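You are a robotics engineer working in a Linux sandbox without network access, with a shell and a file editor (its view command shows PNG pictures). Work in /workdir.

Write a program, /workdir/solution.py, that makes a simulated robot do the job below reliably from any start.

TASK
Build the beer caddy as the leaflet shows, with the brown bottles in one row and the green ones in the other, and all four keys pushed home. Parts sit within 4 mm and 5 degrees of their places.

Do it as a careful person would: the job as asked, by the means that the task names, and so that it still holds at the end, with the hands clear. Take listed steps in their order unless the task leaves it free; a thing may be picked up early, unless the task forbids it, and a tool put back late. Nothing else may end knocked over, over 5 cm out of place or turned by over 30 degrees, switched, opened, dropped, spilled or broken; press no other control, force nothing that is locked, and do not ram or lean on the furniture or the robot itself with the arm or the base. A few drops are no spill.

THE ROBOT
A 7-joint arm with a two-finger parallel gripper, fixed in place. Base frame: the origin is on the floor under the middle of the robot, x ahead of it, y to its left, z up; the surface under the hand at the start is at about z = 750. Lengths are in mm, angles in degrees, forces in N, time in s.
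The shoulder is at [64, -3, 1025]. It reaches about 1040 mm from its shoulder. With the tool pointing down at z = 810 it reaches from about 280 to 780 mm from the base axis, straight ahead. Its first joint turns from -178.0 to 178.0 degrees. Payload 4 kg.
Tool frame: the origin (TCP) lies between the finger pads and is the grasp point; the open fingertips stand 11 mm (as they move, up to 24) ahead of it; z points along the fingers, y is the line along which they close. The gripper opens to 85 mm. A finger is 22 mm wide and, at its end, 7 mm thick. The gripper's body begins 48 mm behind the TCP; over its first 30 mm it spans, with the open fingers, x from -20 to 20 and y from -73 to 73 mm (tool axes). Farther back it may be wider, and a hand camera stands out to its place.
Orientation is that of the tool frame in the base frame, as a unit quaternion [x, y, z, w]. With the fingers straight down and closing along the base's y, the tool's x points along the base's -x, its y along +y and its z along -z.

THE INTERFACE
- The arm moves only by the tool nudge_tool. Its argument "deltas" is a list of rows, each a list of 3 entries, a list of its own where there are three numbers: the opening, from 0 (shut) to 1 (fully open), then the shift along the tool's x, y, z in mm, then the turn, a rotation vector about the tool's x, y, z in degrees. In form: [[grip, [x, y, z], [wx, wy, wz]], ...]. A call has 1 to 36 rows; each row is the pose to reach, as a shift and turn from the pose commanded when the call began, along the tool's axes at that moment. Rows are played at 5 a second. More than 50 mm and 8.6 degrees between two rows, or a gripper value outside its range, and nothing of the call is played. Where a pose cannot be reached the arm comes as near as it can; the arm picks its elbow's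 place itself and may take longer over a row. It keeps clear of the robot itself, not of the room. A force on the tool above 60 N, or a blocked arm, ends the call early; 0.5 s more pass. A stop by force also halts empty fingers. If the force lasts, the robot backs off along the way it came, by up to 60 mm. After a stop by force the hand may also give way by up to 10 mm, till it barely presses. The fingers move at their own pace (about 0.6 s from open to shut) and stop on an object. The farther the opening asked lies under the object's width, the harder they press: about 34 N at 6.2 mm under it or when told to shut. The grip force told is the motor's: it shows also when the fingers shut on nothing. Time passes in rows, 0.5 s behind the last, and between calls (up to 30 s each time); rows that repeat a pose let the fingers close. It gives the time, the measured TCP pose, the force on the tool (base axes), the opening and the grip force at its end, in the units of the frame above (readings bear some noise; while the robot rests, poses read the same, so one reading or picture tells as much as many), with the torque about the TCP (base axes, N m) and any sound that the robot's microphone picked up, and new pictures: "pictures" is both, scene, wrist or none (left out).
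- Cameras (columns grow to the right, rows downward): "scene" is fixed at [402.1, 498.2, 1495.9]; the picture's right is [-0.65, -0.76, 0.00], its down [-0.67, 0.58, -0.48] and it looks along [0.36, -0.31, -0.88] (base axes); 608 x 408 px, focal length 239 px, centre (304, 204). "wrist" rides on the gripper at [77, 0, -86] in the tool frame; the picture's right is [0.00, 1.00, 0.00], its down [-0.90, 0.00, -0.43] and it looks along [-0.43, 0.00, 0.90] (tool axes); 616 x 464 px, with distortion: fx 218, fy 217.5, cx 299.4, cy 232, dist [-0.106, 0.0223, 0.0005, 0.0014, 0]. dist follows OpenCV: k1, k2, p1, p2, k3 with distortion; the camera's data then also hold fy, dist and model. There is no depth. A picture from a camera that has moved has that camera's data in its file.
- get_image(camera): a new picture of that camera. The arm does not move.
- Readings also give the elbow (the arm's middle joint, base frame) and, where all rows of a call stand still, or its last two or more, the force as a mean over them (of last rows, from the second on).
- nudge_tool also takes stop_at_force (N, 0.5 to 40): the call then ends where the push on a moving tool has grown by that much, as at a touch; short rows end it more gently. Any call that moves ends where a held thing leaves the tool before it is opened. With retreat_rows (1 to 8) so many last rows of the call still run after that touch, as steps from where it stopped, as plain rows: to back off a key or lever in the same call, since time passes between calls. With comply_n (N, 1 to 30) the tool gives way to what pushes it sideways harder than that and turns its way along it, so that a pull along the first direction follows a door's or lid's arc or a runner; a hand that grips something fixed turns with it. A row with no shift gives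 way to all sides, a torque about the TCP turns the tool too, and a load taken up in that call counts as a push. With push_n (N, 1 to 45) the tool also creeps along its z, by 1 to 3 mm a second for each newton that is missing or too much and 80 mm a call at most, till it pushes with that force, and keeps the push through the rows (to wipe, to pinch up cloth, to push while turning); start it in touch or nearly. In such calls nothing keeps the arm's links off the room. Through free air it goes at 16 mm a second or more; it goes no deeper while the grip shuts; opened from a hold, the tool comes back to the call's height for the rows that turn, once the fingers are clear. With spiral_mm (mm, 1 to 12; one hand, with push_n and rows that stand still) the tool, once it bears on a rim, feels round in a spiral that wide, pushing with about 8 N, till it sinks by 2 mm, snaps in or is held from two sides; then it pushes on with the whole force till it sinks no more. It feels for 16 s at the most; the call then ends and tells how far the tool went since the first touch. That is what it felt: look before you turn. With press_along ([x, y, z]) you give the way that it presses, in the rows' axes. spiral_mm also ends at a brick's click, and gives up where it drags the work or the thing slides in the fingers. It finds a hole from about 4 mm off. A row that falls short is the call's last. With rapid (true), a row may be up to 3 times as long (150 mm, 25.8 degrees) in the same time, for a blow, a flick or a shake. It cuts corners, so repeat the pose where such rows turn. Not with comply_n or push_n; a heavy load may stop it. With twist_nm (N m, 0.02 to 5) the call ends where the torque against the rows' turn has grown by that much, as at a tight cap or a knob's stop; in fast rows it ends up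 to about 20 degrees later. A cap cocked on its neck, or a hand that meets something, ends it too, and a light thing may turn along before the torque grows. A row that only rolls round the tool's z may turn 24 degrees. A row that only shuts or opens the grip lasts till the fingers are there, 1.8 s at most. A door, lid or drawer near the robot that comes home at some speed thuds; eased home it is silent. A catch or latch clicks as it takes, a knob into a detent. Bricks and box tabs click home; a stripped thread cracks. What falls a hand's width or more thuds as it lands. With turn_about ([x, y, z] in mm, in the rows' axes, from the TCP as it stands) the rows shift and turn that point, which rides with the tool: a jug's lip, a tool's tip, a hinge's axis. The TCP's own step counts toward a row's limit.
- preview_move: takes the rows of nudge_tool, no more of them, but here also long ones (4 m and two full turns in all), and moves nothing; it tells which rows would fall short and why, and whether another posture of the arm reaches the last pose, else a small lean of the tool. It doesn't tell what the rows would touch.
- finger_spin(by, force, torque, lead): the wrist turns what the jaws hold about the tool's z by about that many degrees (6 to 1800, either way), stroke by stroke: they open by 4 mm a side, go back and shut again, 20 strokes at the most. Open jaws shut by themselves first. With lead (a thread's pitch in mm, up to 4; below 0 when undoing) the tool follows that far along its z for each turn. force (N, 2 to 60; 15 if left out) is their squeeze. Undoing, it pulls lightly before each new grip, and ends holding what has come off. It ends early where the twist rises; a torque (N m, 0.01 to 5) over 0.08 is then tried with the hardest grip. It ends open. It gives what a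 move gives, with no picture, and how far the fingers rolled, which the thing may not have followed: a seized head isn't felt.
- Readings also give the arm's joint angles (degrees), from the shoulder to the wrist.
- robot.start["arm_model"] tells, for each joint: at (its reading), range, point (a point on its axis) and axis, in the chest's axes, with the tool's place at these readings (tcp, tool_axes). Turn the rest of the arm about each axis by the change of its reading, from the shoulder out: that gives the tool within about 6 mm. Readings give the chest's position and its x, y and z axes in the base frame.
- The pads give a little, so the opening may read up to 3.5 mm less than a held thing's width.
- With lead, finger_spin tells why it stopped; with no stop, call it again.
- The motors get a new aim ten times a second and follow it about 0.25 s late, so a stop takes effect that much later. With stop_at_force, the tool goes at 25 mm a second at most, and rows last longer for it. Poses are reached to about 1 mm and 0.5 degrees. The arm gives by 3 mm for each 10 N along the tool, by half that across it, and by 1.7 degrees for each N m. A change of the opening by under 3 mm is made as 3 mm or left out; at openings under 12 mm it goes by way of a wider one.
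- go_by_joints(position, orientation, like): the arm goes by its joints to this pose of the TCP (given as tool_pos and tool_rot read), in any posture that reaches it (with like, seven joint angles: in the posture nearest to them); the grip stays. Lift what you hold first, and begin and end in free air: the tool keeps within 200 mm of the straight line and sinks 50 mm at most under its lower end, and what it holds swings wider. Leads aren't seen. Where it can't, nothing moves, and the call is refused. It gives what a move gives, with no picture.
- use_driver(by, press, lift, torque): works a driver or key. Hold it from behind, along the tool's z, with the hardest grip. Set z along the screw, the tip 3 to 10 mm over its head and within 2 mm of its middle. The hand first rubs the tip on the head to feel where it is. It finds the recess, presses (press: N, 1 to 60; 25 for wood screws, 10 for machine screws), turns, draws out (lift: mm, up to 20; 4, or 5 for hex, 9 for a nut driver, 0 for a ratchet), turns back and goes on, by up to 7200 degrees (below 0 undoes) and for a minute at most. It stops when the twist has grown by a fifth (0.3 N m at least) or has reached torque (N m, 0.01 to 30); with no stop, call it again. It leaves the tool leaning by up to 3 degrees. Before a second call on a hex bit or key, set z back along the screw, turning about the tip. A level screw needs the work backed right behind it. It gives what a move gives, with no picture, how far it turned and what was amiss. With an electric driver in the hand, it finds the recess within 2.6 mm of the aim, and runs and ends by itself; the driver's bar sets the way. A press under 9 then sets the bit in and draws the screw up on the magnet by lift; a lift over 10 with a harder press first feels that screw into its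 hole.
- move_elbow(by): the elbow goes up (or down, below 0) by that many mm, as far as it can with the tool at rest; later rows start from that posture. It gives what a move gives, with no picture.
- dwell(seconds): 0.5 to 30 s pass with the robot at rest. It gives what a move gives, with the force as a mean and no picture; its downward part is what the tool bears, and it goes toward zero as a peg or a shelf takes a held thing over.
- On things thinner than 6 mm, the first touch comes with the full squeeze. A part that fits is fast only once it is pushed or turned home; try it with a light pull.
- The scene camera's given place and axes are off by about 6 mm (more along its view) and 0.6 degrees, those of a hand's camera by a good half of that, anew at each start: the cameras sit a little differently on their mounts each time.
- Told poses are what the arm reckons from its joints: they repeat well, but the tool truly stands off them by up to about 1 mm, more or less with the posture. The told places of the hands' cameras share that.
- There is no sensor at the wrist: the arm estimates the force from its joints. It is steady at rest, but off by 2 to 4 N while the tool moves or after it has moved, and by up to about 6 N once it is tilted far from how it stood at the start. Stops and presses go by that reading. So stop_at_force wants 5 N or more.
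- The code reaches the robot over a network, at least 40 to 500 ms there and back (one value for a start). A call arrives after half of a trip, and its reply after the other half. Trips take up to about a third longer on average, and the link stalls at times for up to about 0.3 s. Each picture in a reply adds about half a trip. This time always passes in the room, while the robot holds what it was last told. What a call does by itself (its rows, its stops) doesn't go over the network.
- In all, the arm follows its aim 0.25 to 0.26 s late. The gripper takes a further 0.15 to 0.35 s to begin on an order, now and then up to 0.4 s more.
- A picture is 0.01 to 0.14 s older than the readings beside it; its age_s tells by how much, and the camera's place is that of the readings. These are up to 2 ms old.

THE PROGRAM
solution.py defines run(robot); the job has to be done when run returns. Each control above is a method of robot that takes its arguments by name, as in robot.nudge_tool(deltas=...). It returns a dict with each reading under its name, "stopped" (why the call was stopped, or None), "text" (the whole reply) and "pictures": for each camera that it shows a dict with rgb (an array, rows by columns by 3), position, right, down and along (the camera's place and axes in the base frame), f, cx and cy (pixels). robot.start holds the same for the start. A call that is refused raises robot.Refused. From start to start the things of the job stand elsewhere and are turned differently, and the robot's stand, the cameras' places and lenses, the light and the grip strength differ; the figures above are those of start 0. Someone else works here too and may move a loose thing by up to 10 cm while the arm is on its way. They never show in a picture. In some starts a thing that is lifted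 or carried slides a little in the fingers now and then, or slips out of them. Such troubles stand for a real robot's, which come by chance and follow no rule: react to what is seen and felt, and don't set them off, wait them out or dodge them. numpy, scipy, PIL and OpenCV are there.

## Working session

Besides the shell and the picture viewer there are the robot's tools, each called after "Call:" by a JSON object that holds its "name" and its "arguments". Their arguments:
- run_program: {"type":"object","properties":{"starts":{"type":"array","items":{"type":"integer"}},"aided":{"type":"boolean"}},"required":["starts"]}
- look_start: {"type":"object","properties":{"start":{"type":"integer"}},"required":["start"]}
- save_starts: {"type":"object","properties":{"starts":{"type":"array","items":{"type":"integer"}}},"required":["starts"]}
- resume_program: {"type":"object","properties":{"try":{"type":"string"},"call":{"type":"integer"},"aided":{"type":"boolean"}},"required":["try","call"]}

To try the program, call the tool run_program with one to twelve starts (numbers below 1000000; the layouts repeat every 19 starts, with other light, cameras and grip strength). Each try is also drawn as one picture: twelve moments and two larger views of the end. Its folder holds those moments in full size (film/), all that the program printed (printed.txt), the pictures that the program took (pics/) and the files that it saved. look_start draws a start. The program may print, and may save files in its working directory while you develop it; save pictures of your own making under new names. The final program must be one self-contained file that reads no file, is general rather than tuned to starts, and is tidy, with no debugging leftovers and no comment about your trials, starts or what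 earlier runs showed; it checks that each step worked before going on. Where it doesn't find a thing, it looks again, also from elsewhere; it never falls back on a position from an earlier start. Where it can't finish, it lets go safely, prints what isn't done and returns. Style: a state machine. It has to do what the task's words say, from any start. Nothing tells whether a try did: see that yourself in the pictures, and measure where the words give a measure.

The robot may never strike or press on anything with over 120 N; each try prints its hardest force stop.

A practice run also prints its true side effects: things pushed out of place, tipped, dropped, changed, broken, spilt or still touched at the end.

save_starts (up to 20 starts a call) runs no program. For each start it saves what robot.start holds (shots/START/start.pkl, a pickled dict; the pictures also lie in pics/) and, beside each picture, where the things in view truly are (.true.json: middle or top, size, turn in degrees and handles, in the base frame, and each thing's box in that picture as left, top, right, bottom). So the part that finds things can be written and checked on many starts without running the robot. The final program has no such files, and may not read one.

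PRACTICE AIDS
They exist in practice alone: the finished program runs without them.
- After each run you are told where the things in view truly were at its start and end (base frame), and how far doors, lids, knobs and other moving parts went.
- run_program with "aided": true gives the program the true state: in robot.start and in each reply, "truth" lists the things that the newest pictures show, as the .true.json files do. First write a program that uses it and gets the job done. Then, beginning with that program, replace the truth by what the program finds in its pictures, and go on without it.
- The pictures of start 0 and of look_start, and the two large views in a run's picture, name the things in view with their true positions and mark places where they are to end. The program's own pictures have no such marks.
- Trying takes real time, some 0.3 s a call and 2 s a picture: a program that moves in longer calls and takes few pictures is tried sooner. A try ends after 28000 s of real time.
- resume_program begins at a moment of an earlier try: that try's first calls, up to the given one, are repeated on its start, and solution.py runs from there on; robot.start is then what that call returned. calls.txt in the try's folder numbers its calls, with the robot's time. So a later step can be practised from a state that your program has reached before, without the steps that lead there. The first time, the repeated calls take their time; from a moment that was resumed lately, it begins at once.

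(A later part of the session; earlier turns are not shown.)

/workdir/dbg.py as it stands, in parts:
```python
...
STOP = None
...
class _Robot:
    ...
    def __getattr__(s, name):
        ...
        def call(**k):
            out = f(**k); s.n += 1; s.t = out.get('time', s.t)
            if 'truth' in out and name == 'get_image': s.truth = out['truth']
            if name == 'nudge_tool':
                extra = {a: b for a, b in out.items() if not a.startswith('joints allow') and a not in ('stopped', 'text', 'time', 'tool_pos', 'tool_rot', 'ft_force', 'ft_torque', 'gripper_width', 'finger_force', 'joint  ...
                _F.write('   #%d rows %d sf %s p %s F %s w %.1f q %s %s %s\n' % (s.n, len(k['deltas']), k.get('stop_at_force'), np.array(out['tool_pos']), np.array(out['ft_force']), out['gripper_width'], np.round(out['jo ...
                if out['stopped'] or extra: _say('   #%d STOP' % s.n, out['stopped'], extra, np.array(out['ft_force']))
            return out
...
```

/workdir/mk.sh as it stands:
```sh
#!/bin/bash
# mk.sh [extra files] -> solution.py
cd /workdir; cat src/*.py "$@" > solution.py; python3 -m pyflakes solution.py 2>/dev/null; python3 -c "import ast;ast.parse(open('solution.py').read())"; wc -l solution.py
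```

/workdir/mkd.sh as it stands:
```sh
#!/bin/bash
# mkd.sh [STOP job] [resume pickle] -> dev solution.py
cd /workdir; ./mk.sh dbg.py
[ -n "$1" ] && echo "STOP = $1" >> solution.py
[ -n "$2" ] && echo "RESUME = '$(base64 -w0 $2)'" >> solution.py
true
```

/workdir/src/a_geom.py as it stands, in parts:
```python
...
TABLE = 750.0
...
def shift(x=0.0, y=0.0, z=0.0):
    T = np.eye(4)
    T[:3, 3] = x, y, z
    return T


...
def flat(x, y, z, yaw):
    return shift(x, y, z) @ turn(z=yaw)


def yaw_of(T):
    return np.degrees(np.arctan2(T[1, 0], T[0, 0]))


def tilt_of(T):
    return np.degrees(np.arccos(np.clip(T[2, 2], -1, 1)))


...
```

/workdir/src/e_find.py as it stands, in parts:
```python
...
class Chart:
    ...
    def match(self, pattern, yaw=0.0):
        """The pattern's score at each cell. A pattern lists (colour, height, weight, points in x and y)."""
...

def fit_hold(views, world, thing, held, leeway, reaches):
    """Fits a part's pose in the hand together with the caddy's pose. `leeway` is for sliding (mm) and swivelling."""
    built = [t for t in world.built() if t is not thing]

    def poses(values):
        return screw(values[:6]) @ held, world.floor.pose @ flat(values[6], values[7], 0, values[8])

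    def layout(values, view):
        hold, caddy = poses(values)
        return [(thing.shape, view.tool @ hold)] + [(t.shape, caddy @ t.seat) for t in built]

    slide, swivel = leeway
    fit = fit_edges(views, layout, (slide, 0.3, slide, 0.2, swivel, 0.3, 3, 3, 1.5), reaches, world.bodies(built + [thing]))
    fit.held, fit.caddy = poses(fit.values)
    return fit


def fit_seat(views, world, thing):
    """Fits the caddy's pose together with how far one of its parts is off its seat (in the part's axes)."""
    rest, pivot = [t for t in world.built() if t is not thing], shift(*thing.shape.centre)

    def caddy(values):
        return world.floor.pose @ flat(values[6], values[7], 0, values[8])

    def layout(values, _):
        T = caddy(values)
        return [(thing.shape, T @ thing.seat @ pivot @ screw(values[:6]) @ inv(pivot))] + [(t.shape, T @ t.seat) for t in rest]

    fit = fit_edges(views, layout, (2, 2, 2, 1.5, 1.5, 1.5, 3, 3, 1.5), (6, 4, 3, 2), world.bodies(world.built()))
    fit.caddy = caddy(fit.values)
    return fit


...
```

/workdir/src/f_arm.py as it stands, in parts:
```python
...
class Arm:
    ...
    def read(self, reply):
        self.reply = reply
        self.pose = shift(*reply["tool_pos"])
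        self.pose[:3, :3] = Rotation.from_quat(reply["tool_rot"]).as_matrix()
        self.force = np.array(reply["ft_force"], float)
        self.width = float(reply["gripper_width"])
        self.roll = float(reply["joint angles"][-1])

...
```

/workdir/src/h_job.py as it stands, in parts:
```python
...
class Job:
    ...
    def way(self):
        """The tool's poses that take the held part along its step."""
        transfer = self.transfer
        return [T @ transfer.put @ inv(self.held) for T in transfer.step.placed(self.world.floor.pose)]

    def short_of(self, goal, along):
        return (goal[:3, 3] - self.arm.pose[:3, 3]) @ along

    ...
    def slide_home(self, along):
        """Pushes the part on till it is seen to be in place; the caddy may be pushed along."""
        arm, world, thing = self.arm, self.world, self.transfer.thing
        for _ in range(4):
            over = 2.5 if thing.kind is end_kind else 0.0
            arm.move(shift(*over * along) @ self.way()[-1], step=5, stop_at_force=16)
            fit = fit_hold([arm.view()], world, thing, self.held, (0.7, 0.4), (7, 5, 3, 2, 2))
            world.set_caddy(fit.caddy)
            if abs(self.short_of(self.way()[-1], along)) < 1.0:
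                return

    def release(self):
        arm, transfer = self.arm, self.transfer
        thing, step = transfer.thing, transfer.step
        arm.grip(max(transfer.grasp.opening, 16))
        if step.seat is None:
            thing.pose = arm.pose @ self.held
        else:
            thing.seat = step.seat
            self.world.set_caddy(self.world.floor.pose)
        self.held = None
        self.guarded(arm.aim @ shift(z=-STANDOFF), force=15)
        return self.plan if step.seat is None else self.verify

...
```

```bash
cd /workdir && tail -n +14 runs/010_start5/detail.txt | cut -c1-230
```

```text
   [3] key pic [30, 32, 34, 36, 38, 40, 42, 44] score 0.80 at [280.5 211.1 761. ] z [  0. 100.   0.] T-est [ 1.1  0.  -0.3] yaw 1.2 tilt 90/90.0 (0.9s)
   [4] stock pic [30, 32, 34, 36, 38, 40, 42, 44] ['handl 479,221 t0', 'short 414,-263 t0', 'short 574,-260 t0', 'long  495,-306 t0', 'side 495,-350 t0', 'side 496,-394 t0', 'end 497,-438 t0', 'end 498,-482 t0', 'brown 565,286 t0'
PLAN  call 44 t 113 real 31 job 0
   plan set down the floor: floor at [484.4  30.5 763. ] tilt 0 g0 -> [470.  -49.2 750. ] (0.2s)
INSPECT  call 44 t 113 real 31 job 0
PICK  call 44 t 113 real 31 job 0
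   #45 rows 18 sf None p [594.5  -7.6 829.6] F [-0.8 -0.2 -2.1] w 85.2 q [-14  46 -24  84  21  55 -34]  
   [5] refit pic [46] floor d [-0.3 -0.3 -0.1] sh 0.98 n 390 T-est [-0.9 -0.1  0. ] yaw 0.5 tilt 0/0.0 (0.1s)
   #47 rows 2 sf None p [594.6  -9.3 829.3] F [-0.5 -1.2 -0.7] w 76.4 q [-14  46 -24  84  21  55 -34]  
   #48 rows 8 sf 10 p [594.4  -8.4 779. ] F [-0.3 -0.3 -1. ] w 76.4 q [-14  50 -22  86  22  48 -35]  
   #49 rows 1 sf None p [594.7  -8.7 779.4] F [ 0.2  0.2 -0.8] w 60.1 q [-14  50 -22  87  22  48 -35]  {'mean force': [-0.4, -0.47, -0.51]}
   #49 STOP None {'mean force': [-0.4, -0.47, -0.51]} [ 0.2  0.2 -0.8]
   #50 rows 7 sf 25 p [595.2  -8.6 824.5] F [-0.4 -0.9 -3.6] w 60.1 q [-14  46 -23  85  20  53 -34]  
CARRY  call 50 t 139 real 47 job 0
   #51 rows 21 sf None p [ 469.  -166.7  824.4] F [-1.3 -0.5 -2.3] w 60.1 q [-27  35  -8 105   7  41 -74]  
   #52 rows 4 sf None p [ 470.1 -165.9  797.1] F [-0.5 -0.9 -3. ] w 60.1 q [-27  38  -7 106   7  36 -75]  
ALIGN  call 52 t 145 real 53 job 0
   [6] hold pic [53] d [ 0.5  0.6  0.4 -0.  -0.1 -0.1  0.   0.   0. ] sd [0.4 0.6 0.5] sh 0.91 n 124 T-est [-0.8 -0.7  0.7] yaw -0.1 tilt 0/0.1 | caddy T-est [-13.4  80.3  18. ] yaw 19.5 tilt 0/0.0 (0.0s)
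INSERT  call 53 t 145 real 54 job 0
   #54 rows 4 sf None p [ 470.1 -166.   785.6] F [ 0.4 -1.  -3.2] w 60.1 q [-26  39  -6 107   7  35 -75]  
   #55 rows 2 sf 12.0 p [ 471.1 -165.5  783.2] F [-0.3 -0.5 -2.7] w 60.1 q [-26  39  -7 106   8  34 -75]  
   #56 rows 3 sf 19.0 p [ 470.3 -165.8  779.5] F [-1.7  0.3  1.3] w 60.1 q [-27  40  -7 107   8  34 -75]  
   touch beyond 0.3
   #57 rows 2 sf None p [ 470.3 -165.8  779.9] F [-0.1 -0.1 -2.6] w 60.1 q [-27  40  -7 107   8  34 -75]  
RELEASE  call 57 t 151 real 59 job 0
   #58 rows 1 sf None p [ 470.5 -165.8  779.9] F [-0.7  0.4 -0.9] w 76.0 q [-27  40  -7 107   8  34 -75]  {'mean force': [-0.7, 0.19, -1.36]}
   #58 STOP None {'mean force': [-0.7, 0.19, -1.36]} [-0.7  0.4 -0.9]
   #59 rows 8 sf 15 p [ 470.4 -165.8  830.1] F [-0.1 -0.2 -1.9] w 76.0 q [-28  34  -9 105   8  42 -75]  
PLAN  call 59 t 155 real 62 job 0
   plan end: end at [ 497.3 -438.2  892. ] tilt 0 g16 -> [102.   0.   0.] (0.2s)
INSPECT  call 59 t 155 real 62 job 0
PICK  call 59 t 155 real 62 job 0
   #60 rows 20 sf None p [ 471.9 -437.7 1066.4] F [-0.4  0.5 -1.2] w 76.0 q [-63  38 -26  53   8  83  43]  
   [7] refit pic [61] end d [-0.3 -0.2  0.2] sh 0.90 n 192 T-est [ 0.9 -0.6  0. ] yaw -0.1 tilt 0/0.0 (0.1s)
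   #62 rows 2 sf None p [ 472.5 -439.1 1067.8] F [-0.3  0.7 -0.9] w 28.3 q [-63  38 -26  52   8  84  44]  
   #63 rows 8 sf 10 p [ 482.5 -438.3 1018.6] F [-0.6  0.1 -0.6] w 27.9 q [-63  40 -26  59   8  76  43]  
   #64 rows 1 sf None p [ 482.4 -438.3 1018.8] F [-0.5  0.  -0.5] w 12.0 q [-63  40 -26  59   8  76  43]  {'mean force': [-0.61, -0.05, -0.56]}
   #64 STOP None {'mean force': [-0.61, -0.05, -0.56]} [-0.5  0.  -0.5]
   #65 rows 7 sf 25 p [ 482.7 -439.  1063.2] F [ 0.2  1.2 -3.8] w 12.0 q [-61  39 -25  51   8  84  43]  
CARRY  call 65 t 168 real 72 job 0
   #66 rows 32 sf None p [ 453.3  115.4 1056.4] F [ 0.2  0.6 -1.6] w 12.0 q [-33  14 -64  98  20  66 -35]  
   #67 rows 5 sf None p [ 453.7  103.  1021.7] F [-0.4 -0.1 -2.8] w 12.0 q [-34  16 -64 103  23  60 -38]  
ALIGN  call 67 t 177 real 85 job 0
   [8] hold pic [68] d [ 0.1 -0.3 -0.4  0.  -0.  -0.2 -0.  -0.2  0. ] sd [0.5 0.6 0.2] sh 0.95 n 176 T-est [-0.2  0.6 -0.4] yaw -0.2 tilt 0/0.2 | caddy T-est [-0.9 -0.  -0.6] yaw -0.1 tilt 0/0.2 (0.1s)
INSERT  call 68 t 177 real 86 job 0
   #69 rows 4 sf 12.0 p [ 454.7   97.1 1015.5] F [ 0.3  0.4 -3. ] w 12.0 q [-34  16 -63 104  23  59 -37]  
   #70 rows 3 sf 19.0 p [ 455.2   97.3 1010.7] F [-0.7 -0.5  1.8] w 12.0 q [-34  17 -63 105  24  58 -38]  
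   touch beyond 0.4
   #71 rows 2 sf None p [ 454.2   96.7 1010.8] F [ 0.2  0.3 -1.4] w 12.0 q [-34  17 -63 105  24  58 -37]  
   #72 rows 2 sf 14 p [ 453.9   95.2 1011.1] F [-0.9 -0.4 -3. ] w 12.0 q [-34  17 -63 105  24  58 -37]  
   #73 rows 10 sf 14 p [ 454.3   85.9 1011.2] F [ 0.1  0.2 -3. ] w 12.0 q [-36  16 -63 105  23  58 -35]  
   #74 rows 9 sf 16 p [ 454.6   49.5 1010.7] F [-0.9  0.3 -2.8] w 12.0 q [-44  15 -64 106  20  56 -27]  
   [9] hold pic [75] d [-0.4 -0.   0.2  0.2 -0.1 -0.  -1.2  0.7  0.2] sd [0.4 0.5 0.2] sh 0.95 n 175 T-est [-0.8  0.8 -0.6] yaw -0.3 tilt 0/0.4 | caddy T-est [-0.7 -0.7 -0.6] yaw -0.3 tilt 0/0.2 (0.1s)
   #76 rows 2 sf 16 p [ 453.    48.7 1010.9] F [-0.2  1.3 -2.9] w 12.0 q [-45  15 -64 107  20  56 -27]  
   [10] hold pic [77] d [-0.4  0.   0.2  0.1 -0.1  0.  -0.9  0.6  0.1] sd [0.4 0.5 0.2] sh 0.93 n 172 T-est [-0.5  0.1 -0.7] yaw -0.2 tilt 0/0.5 | caddy T-est [-0.8 -0.3 -0.6] yaw -0.4 tilt 0/0.2 (0.1s)
   #78 rows 2 sf 16 p [ 452.9   48.6 1010.8] F [ 0.4  0.4 -0.8] w 12.0 q [-45  14 -64 107  20  56 -27]  
   [11] hold pic [79] d [-0.3 -0.   0.2  0.1 -0.1 -0.  -0.3 -0.2 -0. ] sd [0.4 0.5 0.2] sh 0.93 n 171 T-est [-1.   0.8 -0.7] yaw -0.3 tilt 0/0.5 | caddy T-est [-0.5 -0.1 -0.6] yaw -0.4 tilt 0/0.2 (0.1s)
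   #80 rows 2 sf 16 p [ 452.6   47.4 1011.1] F [-0.6  1.5 -1. ] w 12.0 q [-45  14 -64 107  20  56 -26]  
   [12] hold pic [81] d [-0.3 -0.1  0.2  0.1 -0.2 -0.  -0.6  0.2 -0.1] sd [0.4 0.5 0.2] sh 0.95 n 175 T-est [-0.3  0.9 -1. ] yaw -0.3 tilt 0/0.6 | caddy T-est [-0.9 -0.3 -0.6] yaw -0.3 tilt 0/0.2 (0.1s)
RELEASE  call 81 t 192 real 106 job 0
   #82 rows 1 sf None p [ 452.6   47.6 1011. ] F [-0.5  0.2 -2. ] w 27.6 q [-45  14 -64 107  20  56 -27]  {'mean force': [-0.49, 0.53, -1.54]}
   #82 STOP None {'mean force': [-0.49, 0.53, -1.54]} [-0.5  0.2 -2. ]
   #83 rows 8 sf 15 p [ 442.7   47.7 1059.7] F [-1.7  0.2 -1.4] w 27.6 q [-52  10 -69 101  14  64 -20]  
VERIFY  call 83 t 197 real 109 job 0
   [13] seat pic [84] d [ 0.6 -0.2  0.4  0.1  0.1  0.  -1.3  0.3 -0. ] sd [0.4 0.4 1.3 0.2 0.3 0.4] sh 0.89 n 186 T-est [-0.5  0.5 -0.7] yaw -0.2 tilt 0/0.2 (0.1s)
PLAN  call 84 t 197 real 110 job 1
   plan end: end at [ 498.  -482.1  892. ] tilt 0 g2 -> [-102.    0.    0.] (0.0s)
INSPECT  call 84 t 197 real 110 job 1
PICK  call 84 t 197 real 110 job 1
   #85 rows 22 sf None p [ 485.7 -482.4 1062.4] F [ 0.4 -0.1 -1.1] w 27.6 q [-67  50 -52  38  31  92  38]  
   [14] refit pic [86] end d [-0.3 -0.2  0.2] sh 0.80 n 169 T-est [ 0.3 -0.6  0. ] yaw -0.1 tilt 0/0.0 (0.0s)
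   #87 rows 2 sf None p [ 486.4 -483.  1061.7] F [-0.3  0.6 -1.6] w 27.6 q [-68  50 -52  38  31  92  38]  
   #88 rows 8 sf 10 p [ 496.6 -482.3 1012.8] F [-0.3  0.  -1. ] w 27.6 q [-69  52 -53  46  32  85  35]  
   #89 rows 1 sf None p [ 496.7 -482.3 1013. ] F [-0.4  0.1 -0.9] w 12.0 q [-69  52 -53  46  32  85  35]  {'mean force': [-0.42, 0.14, -1.11]}
   #89 STOP None {'mean force': [-0.42, 0.14, -1.11]} [-0.4  0.1 -0.9]
   #90 rows 7 sf 25 p [ 496.2 -482.7 1058.3] F [-0.5  0.3 -2.8] w 12.0 q [-66  52 -52  37  32  93  38]  
CARRY  call 90 t 211 real 123 job 1
   #91 rows 24 sf None p [ 467.1 -218.  1049.8] F [-0.7  0.1 -2.8] w 12.0 q [-75  25 -62  89  20  67  12]  
   #92 rows 5 sf None p [ 467.5 -205.7 1015.1] F [ 0.9 -0.4 -4.1] w 12.0 q [-73  26 -60  95  21  61   9]  
ALIGN  call 92 t 218 real 133 job 1
   [15] hold pic [93] d [ 0.2 -0.1 -0.3 -0.1  0.1 -0.  -0.1  0.2  0. ] sd [0.6 0.5 0.2] sh 0.90 n 161 T-est [ 0.  -0.1 -0.4] yaw -0.4 tilt 0/0.3 | caddy T-est [-0.6 -0.9 -0.6] yaw -0.2 tilt 0/0.2 (0.2s)
INSERT  call 93 t 218 real 134 job 1
   #94 rows 3 sf 12.0 p [ 466.6 -201.2 1008.9] F [-1.6  0.  -3.3] w 12.0 q [-73  25 -60  96  21  60   9]  
   #95 rows 3 sf 19.0 p [ 467.3 -201.4 1005.1] F [-2.3 -0.2  3.2] w 12.0 q [-72  26 -60  97  21  59   8]  
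   touch beyond -0.1
   #96 rows 2 sf None p [ 466.9 -201.5 1005.1] F [-2.1 -0.4 -0.6] w 12.0 q [-73  26 -60  97  21  59   9]  
   #97 rows 2 sf 14 p [ 466.4 -199.1 1004.9] F [-1.4 -0.4 -1.2] w 12.0 q [-72  25 -60  97  21  59   8]  
   #98 rows 10 sf 14 p [ 466.8 -190.5 1005. ] F [-0.4  0.1 -2.6] w 12.0 q [-72  25 -60  98  21  58   7]  
   #99 rows 9 sf 16 p [ 466.3 -154.1 1005.3] F [-1.1 -1.9 -3.1] w 12.0 q [-69  22 -60 101  19  57   4]  
   [16] hold pic [100] d [-0.1 -0.1  0.  -0.  -0.  -0.   0.5  0.3 -0.1] sd [0.4 0.4 0.2] sh 0.90 n 161 T-est [-0.1  0.7 -0.5] yaw -0.2 tilt 0/0.3 | caddy T-est [-0.1 -0.2 -0.6] yaw -0.2 tilt 0/0.2 (0.2s)
   #101 rows 2 sf 16 p [ 465.8 -153.6 1005. ] F [-0.3 -0.8 -3.5] w 12.0 q [-69  22 -60 101  19  57   4]  
   [17] hold pic [102] d [-0.1 -0.2 -0.1 -0.  -0.  -0.1  0.4  0.3 -0.1] sd [0.4 0.4 0.2] sh 0.92 n 164 T-est [-0.6  0.1 -0.3] yaw -0.3 tilt 0/0.4 | caddy T-est [-0.5 -0.5 -0.6] yaw -0.1 tilt 0/0.2 (0.2s)
   #103 rows 2 sf 16 p [ 465.9 -153.6 1005. ] F [-0.1 -0.8 -3.2] w 12.0 q [-69  22 -60 101  19  57   4]  
   [18] hold pic [104] d [-0.1 -0.2 -0.1 -0.1 -0.  -0.1 -0.  -0.1  0. ] sd [0.4 0.4 0.2] sh 0.90 n 161 T-est [-0.6  0.1 -0.3] yaw -0.3 tilt 0/0.4 | caddy T-est [-0.4 -0.4 -0.6] yaw -0.1 tilt 0/0.2 (0.2s)
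   #105 rows 2 sf 16 p [ 465.9 -153.6 1005. ] F [ 0.  -0.9 -3.1] w 12.0 q [-69  22 -60 101  19  57   4]  
   [19] hold pic [106] d [-0.1 -0.2 -0.1 -0.1 -0.  -0.1  0.   0.  -0. ] sd [0.5 0.4 0.2] sh 0.87 n 155 T-est [-0.5  0.2 -0.4] yaw -0.3 tilt 0/0.4 | caddy T-est [-0.5 -0.4 -0.6] yaw -0.1 tilt 0/0.2 (0.2s)
RELEASE  call 106 t 234 real 156 job 1
   #107 rows 1 sf None p [ 465.6 -152.4 1005.4] F [-0.4 -0.1 -1.4] w 28.3 q [-69  22 -60 101  19  57   4]  {'mean force': [-0.22, -0.23, -1.68]}
   #107 STOP None {'mean force': [-0.22, -0.23, -1.68]} [-0.4 -0.1 -1.4]
   #108 rows 8 sf 15 p [ 455.3 -152.7 1053.9] F [-0.9  0.3 -2.4] w 28.3 q [-74  18 -65  96  15  64   8]  
VERIFY  call 108 t 238 real 159 job 1
   [20] seat pic [109] d [ 0.2  0.  -0.3 -0.  -0.3  0.1  0.2  0.1 -0.1] sd [0.4 0.4 1.2 0.1 0.3 0.3] sh 0.93 n 196 T-est [ 0.8 -0.4 -0.4] yaw -0.0 tilt 0/0.2 (0.2s)
PLAN  call 109 t 238 real 160 job 2
```

View /workdir/runs/010_start5/film.png

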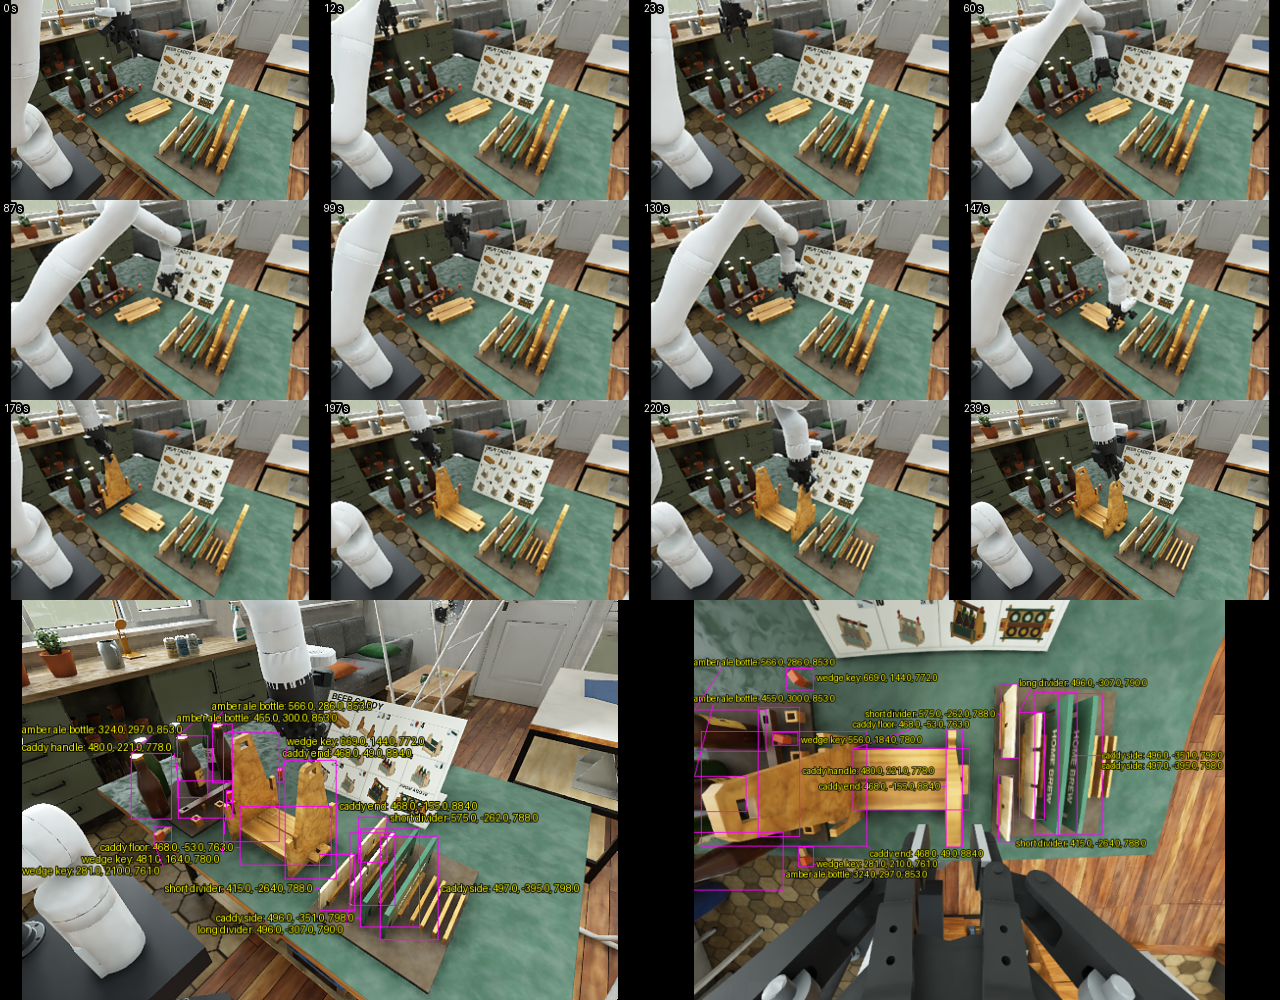

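```bash
cd /workdir && python3 - <<'E'
s=open('src/h_job.py').read()
s=s.replace("if abs(self.short_of(self.way()[-1], along)) < 1.0:","if self.short_of(self.way()[-1], along) < 0.6:")
open('src/h_job.py','w').write(s)
s=open('dbg.py').read()
s=s.replace("""a not in ('stopped',""","""a not in ('mean force', 'stopped',""")
s=s.replace("""q %s %s %s\\n' % (s.n, len(k['deltas']), k.get('stop_at_force'), np.array(out['tool_pos']), np.array(out['ft_force']), out['gripper_width'], np.round(out['joint angles']).astype(int), out['stopped'] or '', extra or ''))""","""q %s\\n' % (s.n, len(k['deltas']), k.get('stop_at_force'), np.array(out['tool_pos']), np.array(out['ft_force']), out['gripper_width'], np.round(out['joint angles']).astype(int)))""")
open('dbg.py','w').write(s)
E
cat > d.sh <<'E'
#!/bin/bash
# d.sh RUN [fromcall] [tocall] [v]: compact view of detail.txt
python3 - "$@" <<'P'
import sys,glob,re
f=glob.glob('/workdir/runs/%s_*/detail.txt'%sys.argv[1])[0]; a=[x for x in sys.argv[2:] if x.isdigit()]
lo=int(a[0]) if a else 0; hi=int(a[1]) if len(a)>1 else 10**9; v='v' in sys.argv; n=0; pend=''
for l in open(f):
    m=re.match(r'\s+#(\d+)|[A-Z_]+  call (\d+)',l)
    if m: n=int(m.group(1) or m.group(2))
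    if not lo<=n<=hi: continue
    l=re.sub(r' +',' ',l.rstrip()).replace('[ ','[').replace(' ]',']'); l=re.sub(r' \(\d\.\ds\)','',l)
    if l.startswith(' #') and 'STOP' not in l:
        if not v: continue
        if 'q' not in sys.argv: l=l.split(' q [')[0]
    m=re.match(r'([A-Z_]+) call (\d+) t (\d+) real (\d+) job (\d+)',l)
    if m: pend+=('%s@%s(j%s) '%(m.group(1),m.group(2),m.group(5)) if m.group(1)=='PLAN' else '%s@%s '%(m.group(1).lower(),m.group(2))); continue
    print((pend+l)[:260]); pend=''
print(pend)
P
E
chmod +x d.sh; cat > rs.sh <<'E'
#!/bin/bash
# rs.sh RUN CALL_STATE STOP : build for resume
cd /workdir; ./mkd.sh ${3:-None} $(ls runs/$1_*/st/$2*.pkl | head -1)
E
chmod +x rs.sh; ./rs.sh 010 109_plan 4
```

```text
1927 solution.py
```

Call:
{"name": "resume_program", "arguments": {"try": "010_start5", "call": 109, "aided": true}}

```text
start 5: the program ran to its end; ended at 332 s after 47 calls; force stops 0; side effects: none; picture: runs/011_start5/film.png
truly, at the start (base frame, mm): caddy floor middle [541.0, -53.0, 763.0], turned -20.0 degrees; caddy end middle [498.0, -483.0, 892.0], turned -89.0 degrees; caddy side middle [497.0, -395.0, 798.0], turned 1.0 degrees; short divider middle [415.0, -264.0, 788.0], turned -89.0 degrees; caddy end middle [498.0, -439.0, 892.0], turned -89.0 degrees; caddy side middle [496.0, -351.0, 798.0], turned 1.0 degrees; short divider middle [575.0, -262.0, 788.0], turned -89.0 degrees; long divider middle [496.0, -307.0, 790.0], turned 1.0 degrees; caddy handle middle [480.0, 221.0, 778.0], turned 0.0 degrees; wedge key middle [556.0, 184.0, 780.0], turned 160.0 degrees; wedge key middle [481.0, 164.0, 780.0], turned 73.0 degrees; wedge key middle [281.0, 210.0, 761.0], turned 100.0 degrees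; wedge key middle [669.0, 144.0, 772.0], turned 124.0 degrees; amber ale bottle middle [324.0, 297.0, 853.0], turned 171.0 degrees; amber ale bottle middle [455.0, 300.0, 853.0], turned 56.0 degrees; amber ale bottle middle [566.0, 286.0, 853.0], turned 95.0 degrees
truly, at the end (base frame, mm): caddy floor middle [468.0, -53.0, 763.0], turned -90.0 degrees; caddy end middle [468.0, -156.0, 884.0], turned -90.0 degrees; caddy side middle [497.0, -395.0, 798.0], turned 1.0 degrees; short divider middle [415.0, -264.0, 788.0], turned -89.0 degrees; caddy end middle [468.0, 50.0, 884.0], turned -90.0 degrees; caddy side middle [496.0, -351.0, 798.0], turned 1.0 degrees; short divider middle [575.0, -262.0, 788.0], turned -89.0 degrees; long divider middle [496.0, -307.0, 790.0], turned 1.0 degrees; caddy handle middle [480.0, 221.0, 778.0], turned 0.0 degrees; wedge key middle [481.0, 164.0, 780.0], turned 73.0 degrees; wedge key middle [281.0, 210.0, 761.0], turned 100.0 degrees; wedge key middle [468.0, -169.0, 776.0], turned 90.0 degrees; amber ale bottle middle [324.0, 297.0, 853.0], turned 171.0 degrees; amber ale bottle middle [455.0, 300.0, 853.0], turned 56.0 degrees; amber ale bottle middle [566.0, 286.0, 853.0], turned 95.0 degrees; pale ale bottle middle [375.0, 377.0, 853.0], turned -90.0 degrees
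END job 4 calls 156 t 332 real 79
```

```bash
cd /workdir && ./d.sh 011 v
```

```text
PLAN@109(j2)  plan floor key: key at [555.4 185.1 780.] tilt 0 g8 -> [115.4 0. 4.]
inspect@109  #110 rows 18 sf None p [530.4 170.4 887.8] F [-0.4 0.5 -1.8] w 28.3
 #112 rows 14 sf None p [566.1 168.3 890.7] F [0.3 -1. -0.5] w 28.3
 [0] key pic [111, 113] score 1.01 at [555.4 184.5 780.] z [0. 0. 100.] T-est [-0.8 0.2 0.] yaw 1.3 tilt 0/0.0
pick@113  #114 rows 9 sf None p [589.2 171.5 854.] F [0. -1.7 -0.9] w 28.3
 [1] refit pic [115] key d [0.3 -0.1 0.9] sh 0.89 n 70 T-est [-0.4 0.2 0.] yaw 0.4 tilt 0/0.0
 #116 rows 2 sf None p [590.4 171.4 855.] F [0.5 -2.4 -1.] w 34.5
 #117 rows 8 sf 10 p [570.9 179.1 808.9] F [0.7 -2.7 -0.6] w 34.5
 #118 rows 1 sf None p [570.5 178.6 809.6] F [1.4 -2.1 -0.4] w 22.0
 #119 rows 7 sf 25 p [570.8 178.3 854.1] F [0.6 -1.9 -1.4] w 22.0
carry@119  #120 rows 22 sf None p [467. 100.7 861.4] F [0.2 -0.5 0.6] w 22.0
 #121 rows 4 sf None p [467.6 81.9 836.4] F [-1.4 -0.4 0.] w 22.0
align@121  [2] hold pic [122] d [-0.4 -0.1 -0.1 0. 0. -0. 0.2 -0.5 0.2] sd [0.8 0.9 0.6] sh 0.94 n 46 T-est [1.3 -0.6 1.] yaw 0.1 tilt 1/0.2 | caddy T-est [-0.8 0.1 -0.6] yaw -0.3 tilt 0/0.2
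insert@122  #123 rows 3 sf None p [467.5 79.6 831.4] F [-0.1 -0.3 -0.7] w 22.0
 #124 rows 2 sf 14 p [467.6 79.7 831.6] F [-0.1 -0.2 -0.7] w 22.0
 #125 rows 10 sf 14 p [467.6 79.8 822.] F [-2.5 -1.3 -0.7] w 22.0
 #126 rows 4 sf 12.0 p [467.5 79.7 809.4] F [-2.4 0. 0.6] w 22.0
 #127 rows 3 sf 19.0 p [467.6 79.6 805.5] F [-0.5 1.5 1.9] w 22.0
 touch beyond 0.6
 #128 rows 2 sf None p [467.5 79.6 805.5] F [-1.2 1. -0.2] w 22.0
release@128  #129 rows 1 sf None p [467.6 79.6 805.5] F [-1.3 1. -0.6] w 33.5
 #130 rows 8 sf 15 p [467.5 101.1 851.2] F [-0.7 -0.9 -0.8] w 33.5
verify@130  [3] seat pic [131] d [-0.6 0.2 -0.7 0. -0.1 0.1 1.8 -0. -0.1] sd [1.5 0.4 1.1 1.1 1.4 1.4] sh 0.90 n 38 T-est [0. -0.2 -0.8] yaw 0.9 tilt 0/0.2
PLAN@131(j3)  plan floor key: key at [668.4 145.3 772.] tilt 0 g8 -> [-115.4 0. 4.]
inspect@131  #132 rows 18 sf None p [642.5 131. 879.7] F [0.2 -1. -1.1] w 33.5
 #134 rows 21 sf None p [659.3 128.1 882.2] F [1.1 0.5 -1.9] w 33.5
 [4] key pic [133, 135] score 0.96 at [668.5 144.7 772.] z [0. 0. 100.] T-est [-0.8 -0. 0.] yaw -0.5 tilt 0/0.0
pick@135  #136 rows 16 sf None p [689.2 114. 846.9] F [0.6 -1.2 -0.4] w 33.5
 [5] refit pic [137] key d [-0.9 0.4 -0.5] sh 0.92 n 72 T-est [-1.6 -0.6 0.] yaw 0.1 tilt 0/0.0
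 #138 rows 2 sf None p [688.4 113.7 846.5] F [1. -1.6 -1.] w 33.5
 #139 rows 8 sf 10 p [675.8 131.8 800.5] F [1. -1. -1.3] w 33.5
 #140 rows 1 sf None p [675.9 131.8 800.8] F [1.2 -0.9 -0.9] w 22.0
 #141 rows 7 sf 25 p [676.2 131.8 846.1] F [0.1 -0.9 -1.2] w 22.0
carry@141  #142 rows 26 sf None p [468.8 -203.8 860.] F [0.6 -0.3 -1.3] w 22.0
 #143 rows 4 sf None p [468.2 -184.2 835.6] F [0.7 -0.1 -1.5] w 22.0
align@143  [6] hold pic [144] d [0.2 0.2 0.4 -0. 0.1 0. -2.4 1.1 0.1] sd [0.8 0.8 0.6] sh 0.85 n 41 T-est [1.4 -0. 0.6] yaw -0.3 tilt 1/0.1 | caddy T-est [1.8 -1. -0.6] yaw -0.2 tilt 0/0.2
insert@144  #145 rows 3 sf None p [467.7 -184. 831.4] F [2. -0.7 -1.9] w 22.0
 #146 rows 2 sf 14 p [467.7 -184. 830.1] F [1.2 -0.7 -2.1] w 22.0
 #147 rows 10 sf 14 p [468.1 -184.1 826.7] F [-1. 0.3 8.5] w 22.0
 #148 rows 4 sf None p [467.6 -184. 831.3] F [2.6 -0.4 -0.8] w 22.0
 #149 rows 2 sf 14 p [467.5 -183.9 831.2] F [2.7 -0.5 -0.8] w 22.0
 #150 rows 10 sf 14 p [467.3 -183.5 821.4] F [0.4 0.3 -1.9] w 22.0
 #151 rows 4 sf 12.0 p [467.3 -184. 808.9] F [1.3 -1.8 -0.6] w 22.0
 #152 rows 3 sf 19.0 p [467.4 -183.9 804.8] F [1.9 -0.9 1.8] w 22.0
 touch beyond 0.8
 #153 rows 2 sf None p [467.3 -183.9 804.8] F [1.5 -0.1 -0.1] w 22.0
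release@153  #154 rows 1 sf None p [467.3 -183.9 804.8] F [1.3 -0.3 -0.5] w 33.5
 #155 rows 8 sf 15 p [467.5 -205. 849.6] F [0.6 0.2 -2.5] w 33.5
verify@155  [7] seat pic [156] d [0.4 -0.3 -0.9 -0.2 0.7 -0.1 -0.4 -0.3 -0.2] sd [1.4 0.4 0.9 1.1 1.2 1.3] sh 0.94 n 49 T-est [0.4 0.8 -0.4] yaw 0.0 tilt 0/0.2
PLAN@156(j4) 
```

```bash
cd /workdir && python3 show.py 011 3 6 s=2 c=2 crop=100,30,500,400
```

```text
(no output)
```

View /workdir/v/a.png

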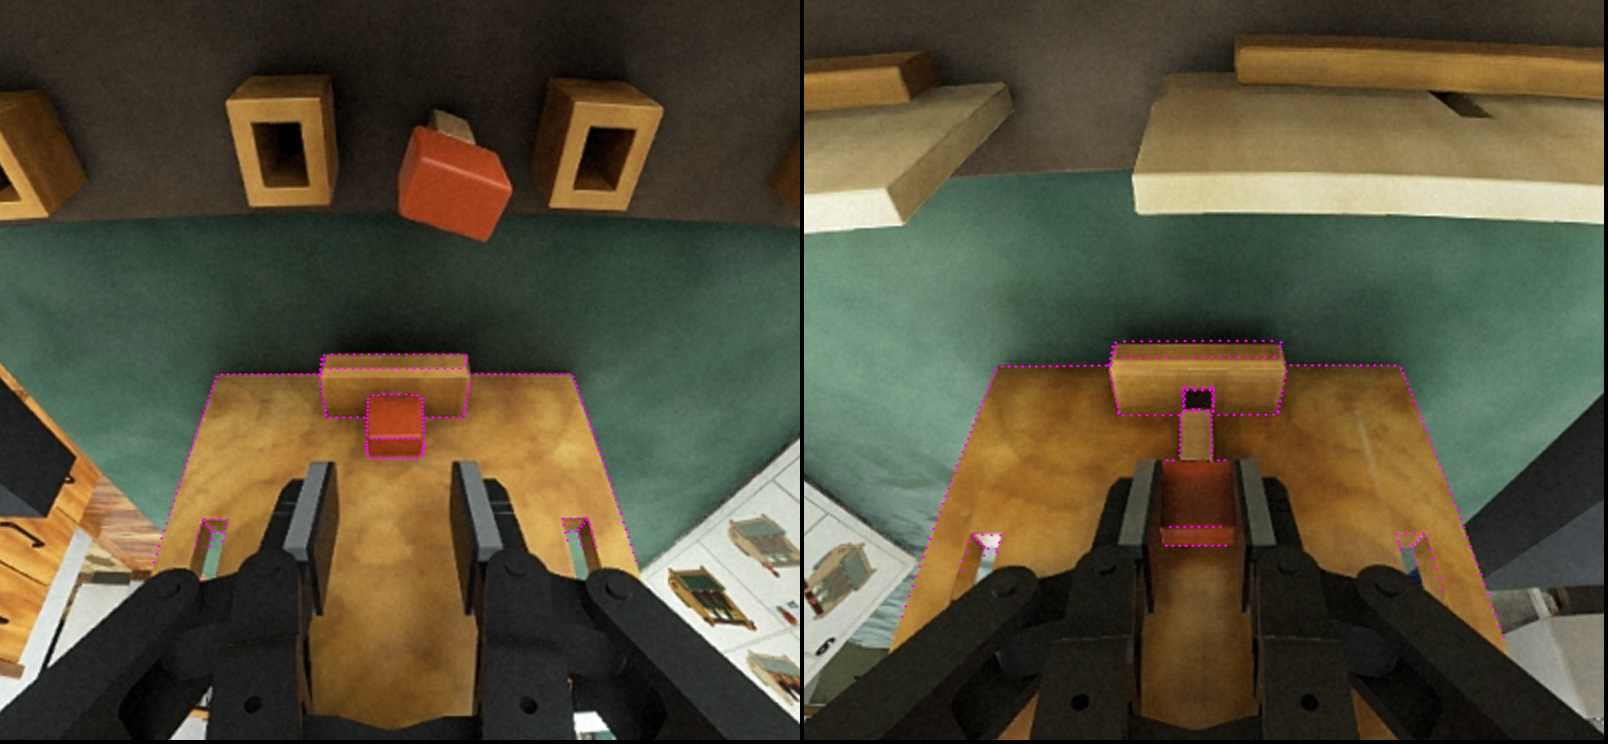

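```bash
cd /workdir && python3 - <<'E'
s=open('src/a_geom.py').read()
s=s.replace('''def tilt_of(T):''','''def levelled(T):
    """The pose, standing on the table."""
    return flat(T[0, 3], T[1, 3], TABLE, yaw_of(T))


def tilt_of(T):''')
open('src/a_geom.py','w').write(s)
s=open('src/e_find.py').read()
s=s.replace("world.floor.pose @ flat(values[6], values[7], 0, values[8])","levelled(world.floor.pose) @ flat(*values[6:])")
s=s.replace("(slide, 0.3, slide, 0.2, swivel, 0.3, 3, 3, 1.5)","(slide, 0.3, slide, 0.2, swivel, 0.3) + CADDY_LEEWAY")
s=s.replace("(2, 2, 2, 1.5, 1.5, 1.5, 3, 3, 1.5)","(2, 2, 2, 1.5, 1.5, 1.5) + CADDY_LEEWAY")
s=s.replace('''def fit_hold(''','''CADDY_LEEWAY = 3, 3, 0.5, 1.5


def fit_hold(''')
open('src/e_find.py','w').write(s)
s=open('src/h_job.py').read()
s=s.replace('''            thing.pose = arm.pose @ self.held
''','''            rest, pose = step.way[-1] @ transfer.put, arm.pose @ self.held
            thing.pose = shift(*(pose - rest)[:2, 3]) @ rest
''')
open('src/h_job.py','w').write(s)
E
./rs.sh 011 156_plan 9
```

```text
1936 solution.py
```

Call:
{"name": "resume_program", "arguments": {"try": "011_start5", "call": 156, "aided": true}}

```text
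start 5: the program ran to its end; ended at 546 s after 102 calls; force stops 0; side effects: none; picture: runs/012_start5/film.png
truly, at the start (base frame, mm): caddy floor middle [541.0, -53.0, 763.0], turned -20.0 degrees; caddy end middle [498.0, -483.0, 892.0], turned -89.0 degrees; caddy side middle [497.0, -395.0, 798.0], turned 1.0 degrees; short divider middle [415.0, -264.0, 788.0], turned -89.0 degrees; caddy end middle [498.0, -439.0, 892.0], turned -89.0 degrees; caddy side middle [496.0, -351.0, 798.0], turned 1.0 degrees; short divider middle [575.0, -262.0, 788.0], turned -89.0 degrees; long divider middle [496.0, -307.0, 790.0], turned 1.0 degrees; caddy handle middle [480.0, 221.0, 778.0], turned 0.0 degrees; wedge key middle [556.0, 184.0, 780.0], turned 160.0 degrees; wedge key middle [481.0, 164.0, 780.0], turned 73.0 degrees; wedge key middle [281.0, 210.0, 761.0], turned 100.0 degrees; wedge key middle [669.0, 144.0, 772.0], turned 124.0 degrees; amber ale bottle middle [324.0, 297.0, 853.0], turned 171.0 degrees; amber ale bottle middle [455.0, 300.0, 853.0], turned 56.0 degrees; amber ale bottle middle [566.0, 286.0, 853.0], turned 95.0 degrees
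truly, at the end (base frame, mm): caddy floor middle [468.0, -53.0, 763.0], turned -90.0 degrees; caddy end middle [469.0, -156.0, 884.0], turned -90.0 degrees; caddy side middle [536.0, -54.0, 825.0], turned -90.0 degrees; short divider middle [468.0, -87.0, 806.0], turned -90.0 degrees; caddy end middle [468.0, 49.0, 884.0], turned -90.0 degrees; caddy side middle [400.0, -54.0, 825.0], turned -90.0 degrees; short divider middle [469.0, -20.0, 806.0], turned -90.0 degrees; long divider middle [468.0, -53.0, 803.0], turned -90.0 degrees; caddy handle middle [480.0, 221.0, 778.0], turned 0.0 degrees; wedge key middle [481.0, 164.0, 780.0], turned 73.0 degrees; wedge key middle [281.0, 210.0, 761.0], turned 100.0 degrees; wedge key middle [468.0, -169.0, 776.0], turned 90.0 degrees; amber ale bottle middle [324.0, 297.0, 853.0], turned 171.0 degrees; amber ale bottle middle [455.0, 300.0, 853.0], turned 56.0 degrees; amber ale bottle middle [566.0, 286.0, 853.0], turned 95.0 degrees; pale ale bottle middle [375.0, 377.0, 853.0], turned -90.0 degrees
END job 9 calls 258 t 546 real 221
```

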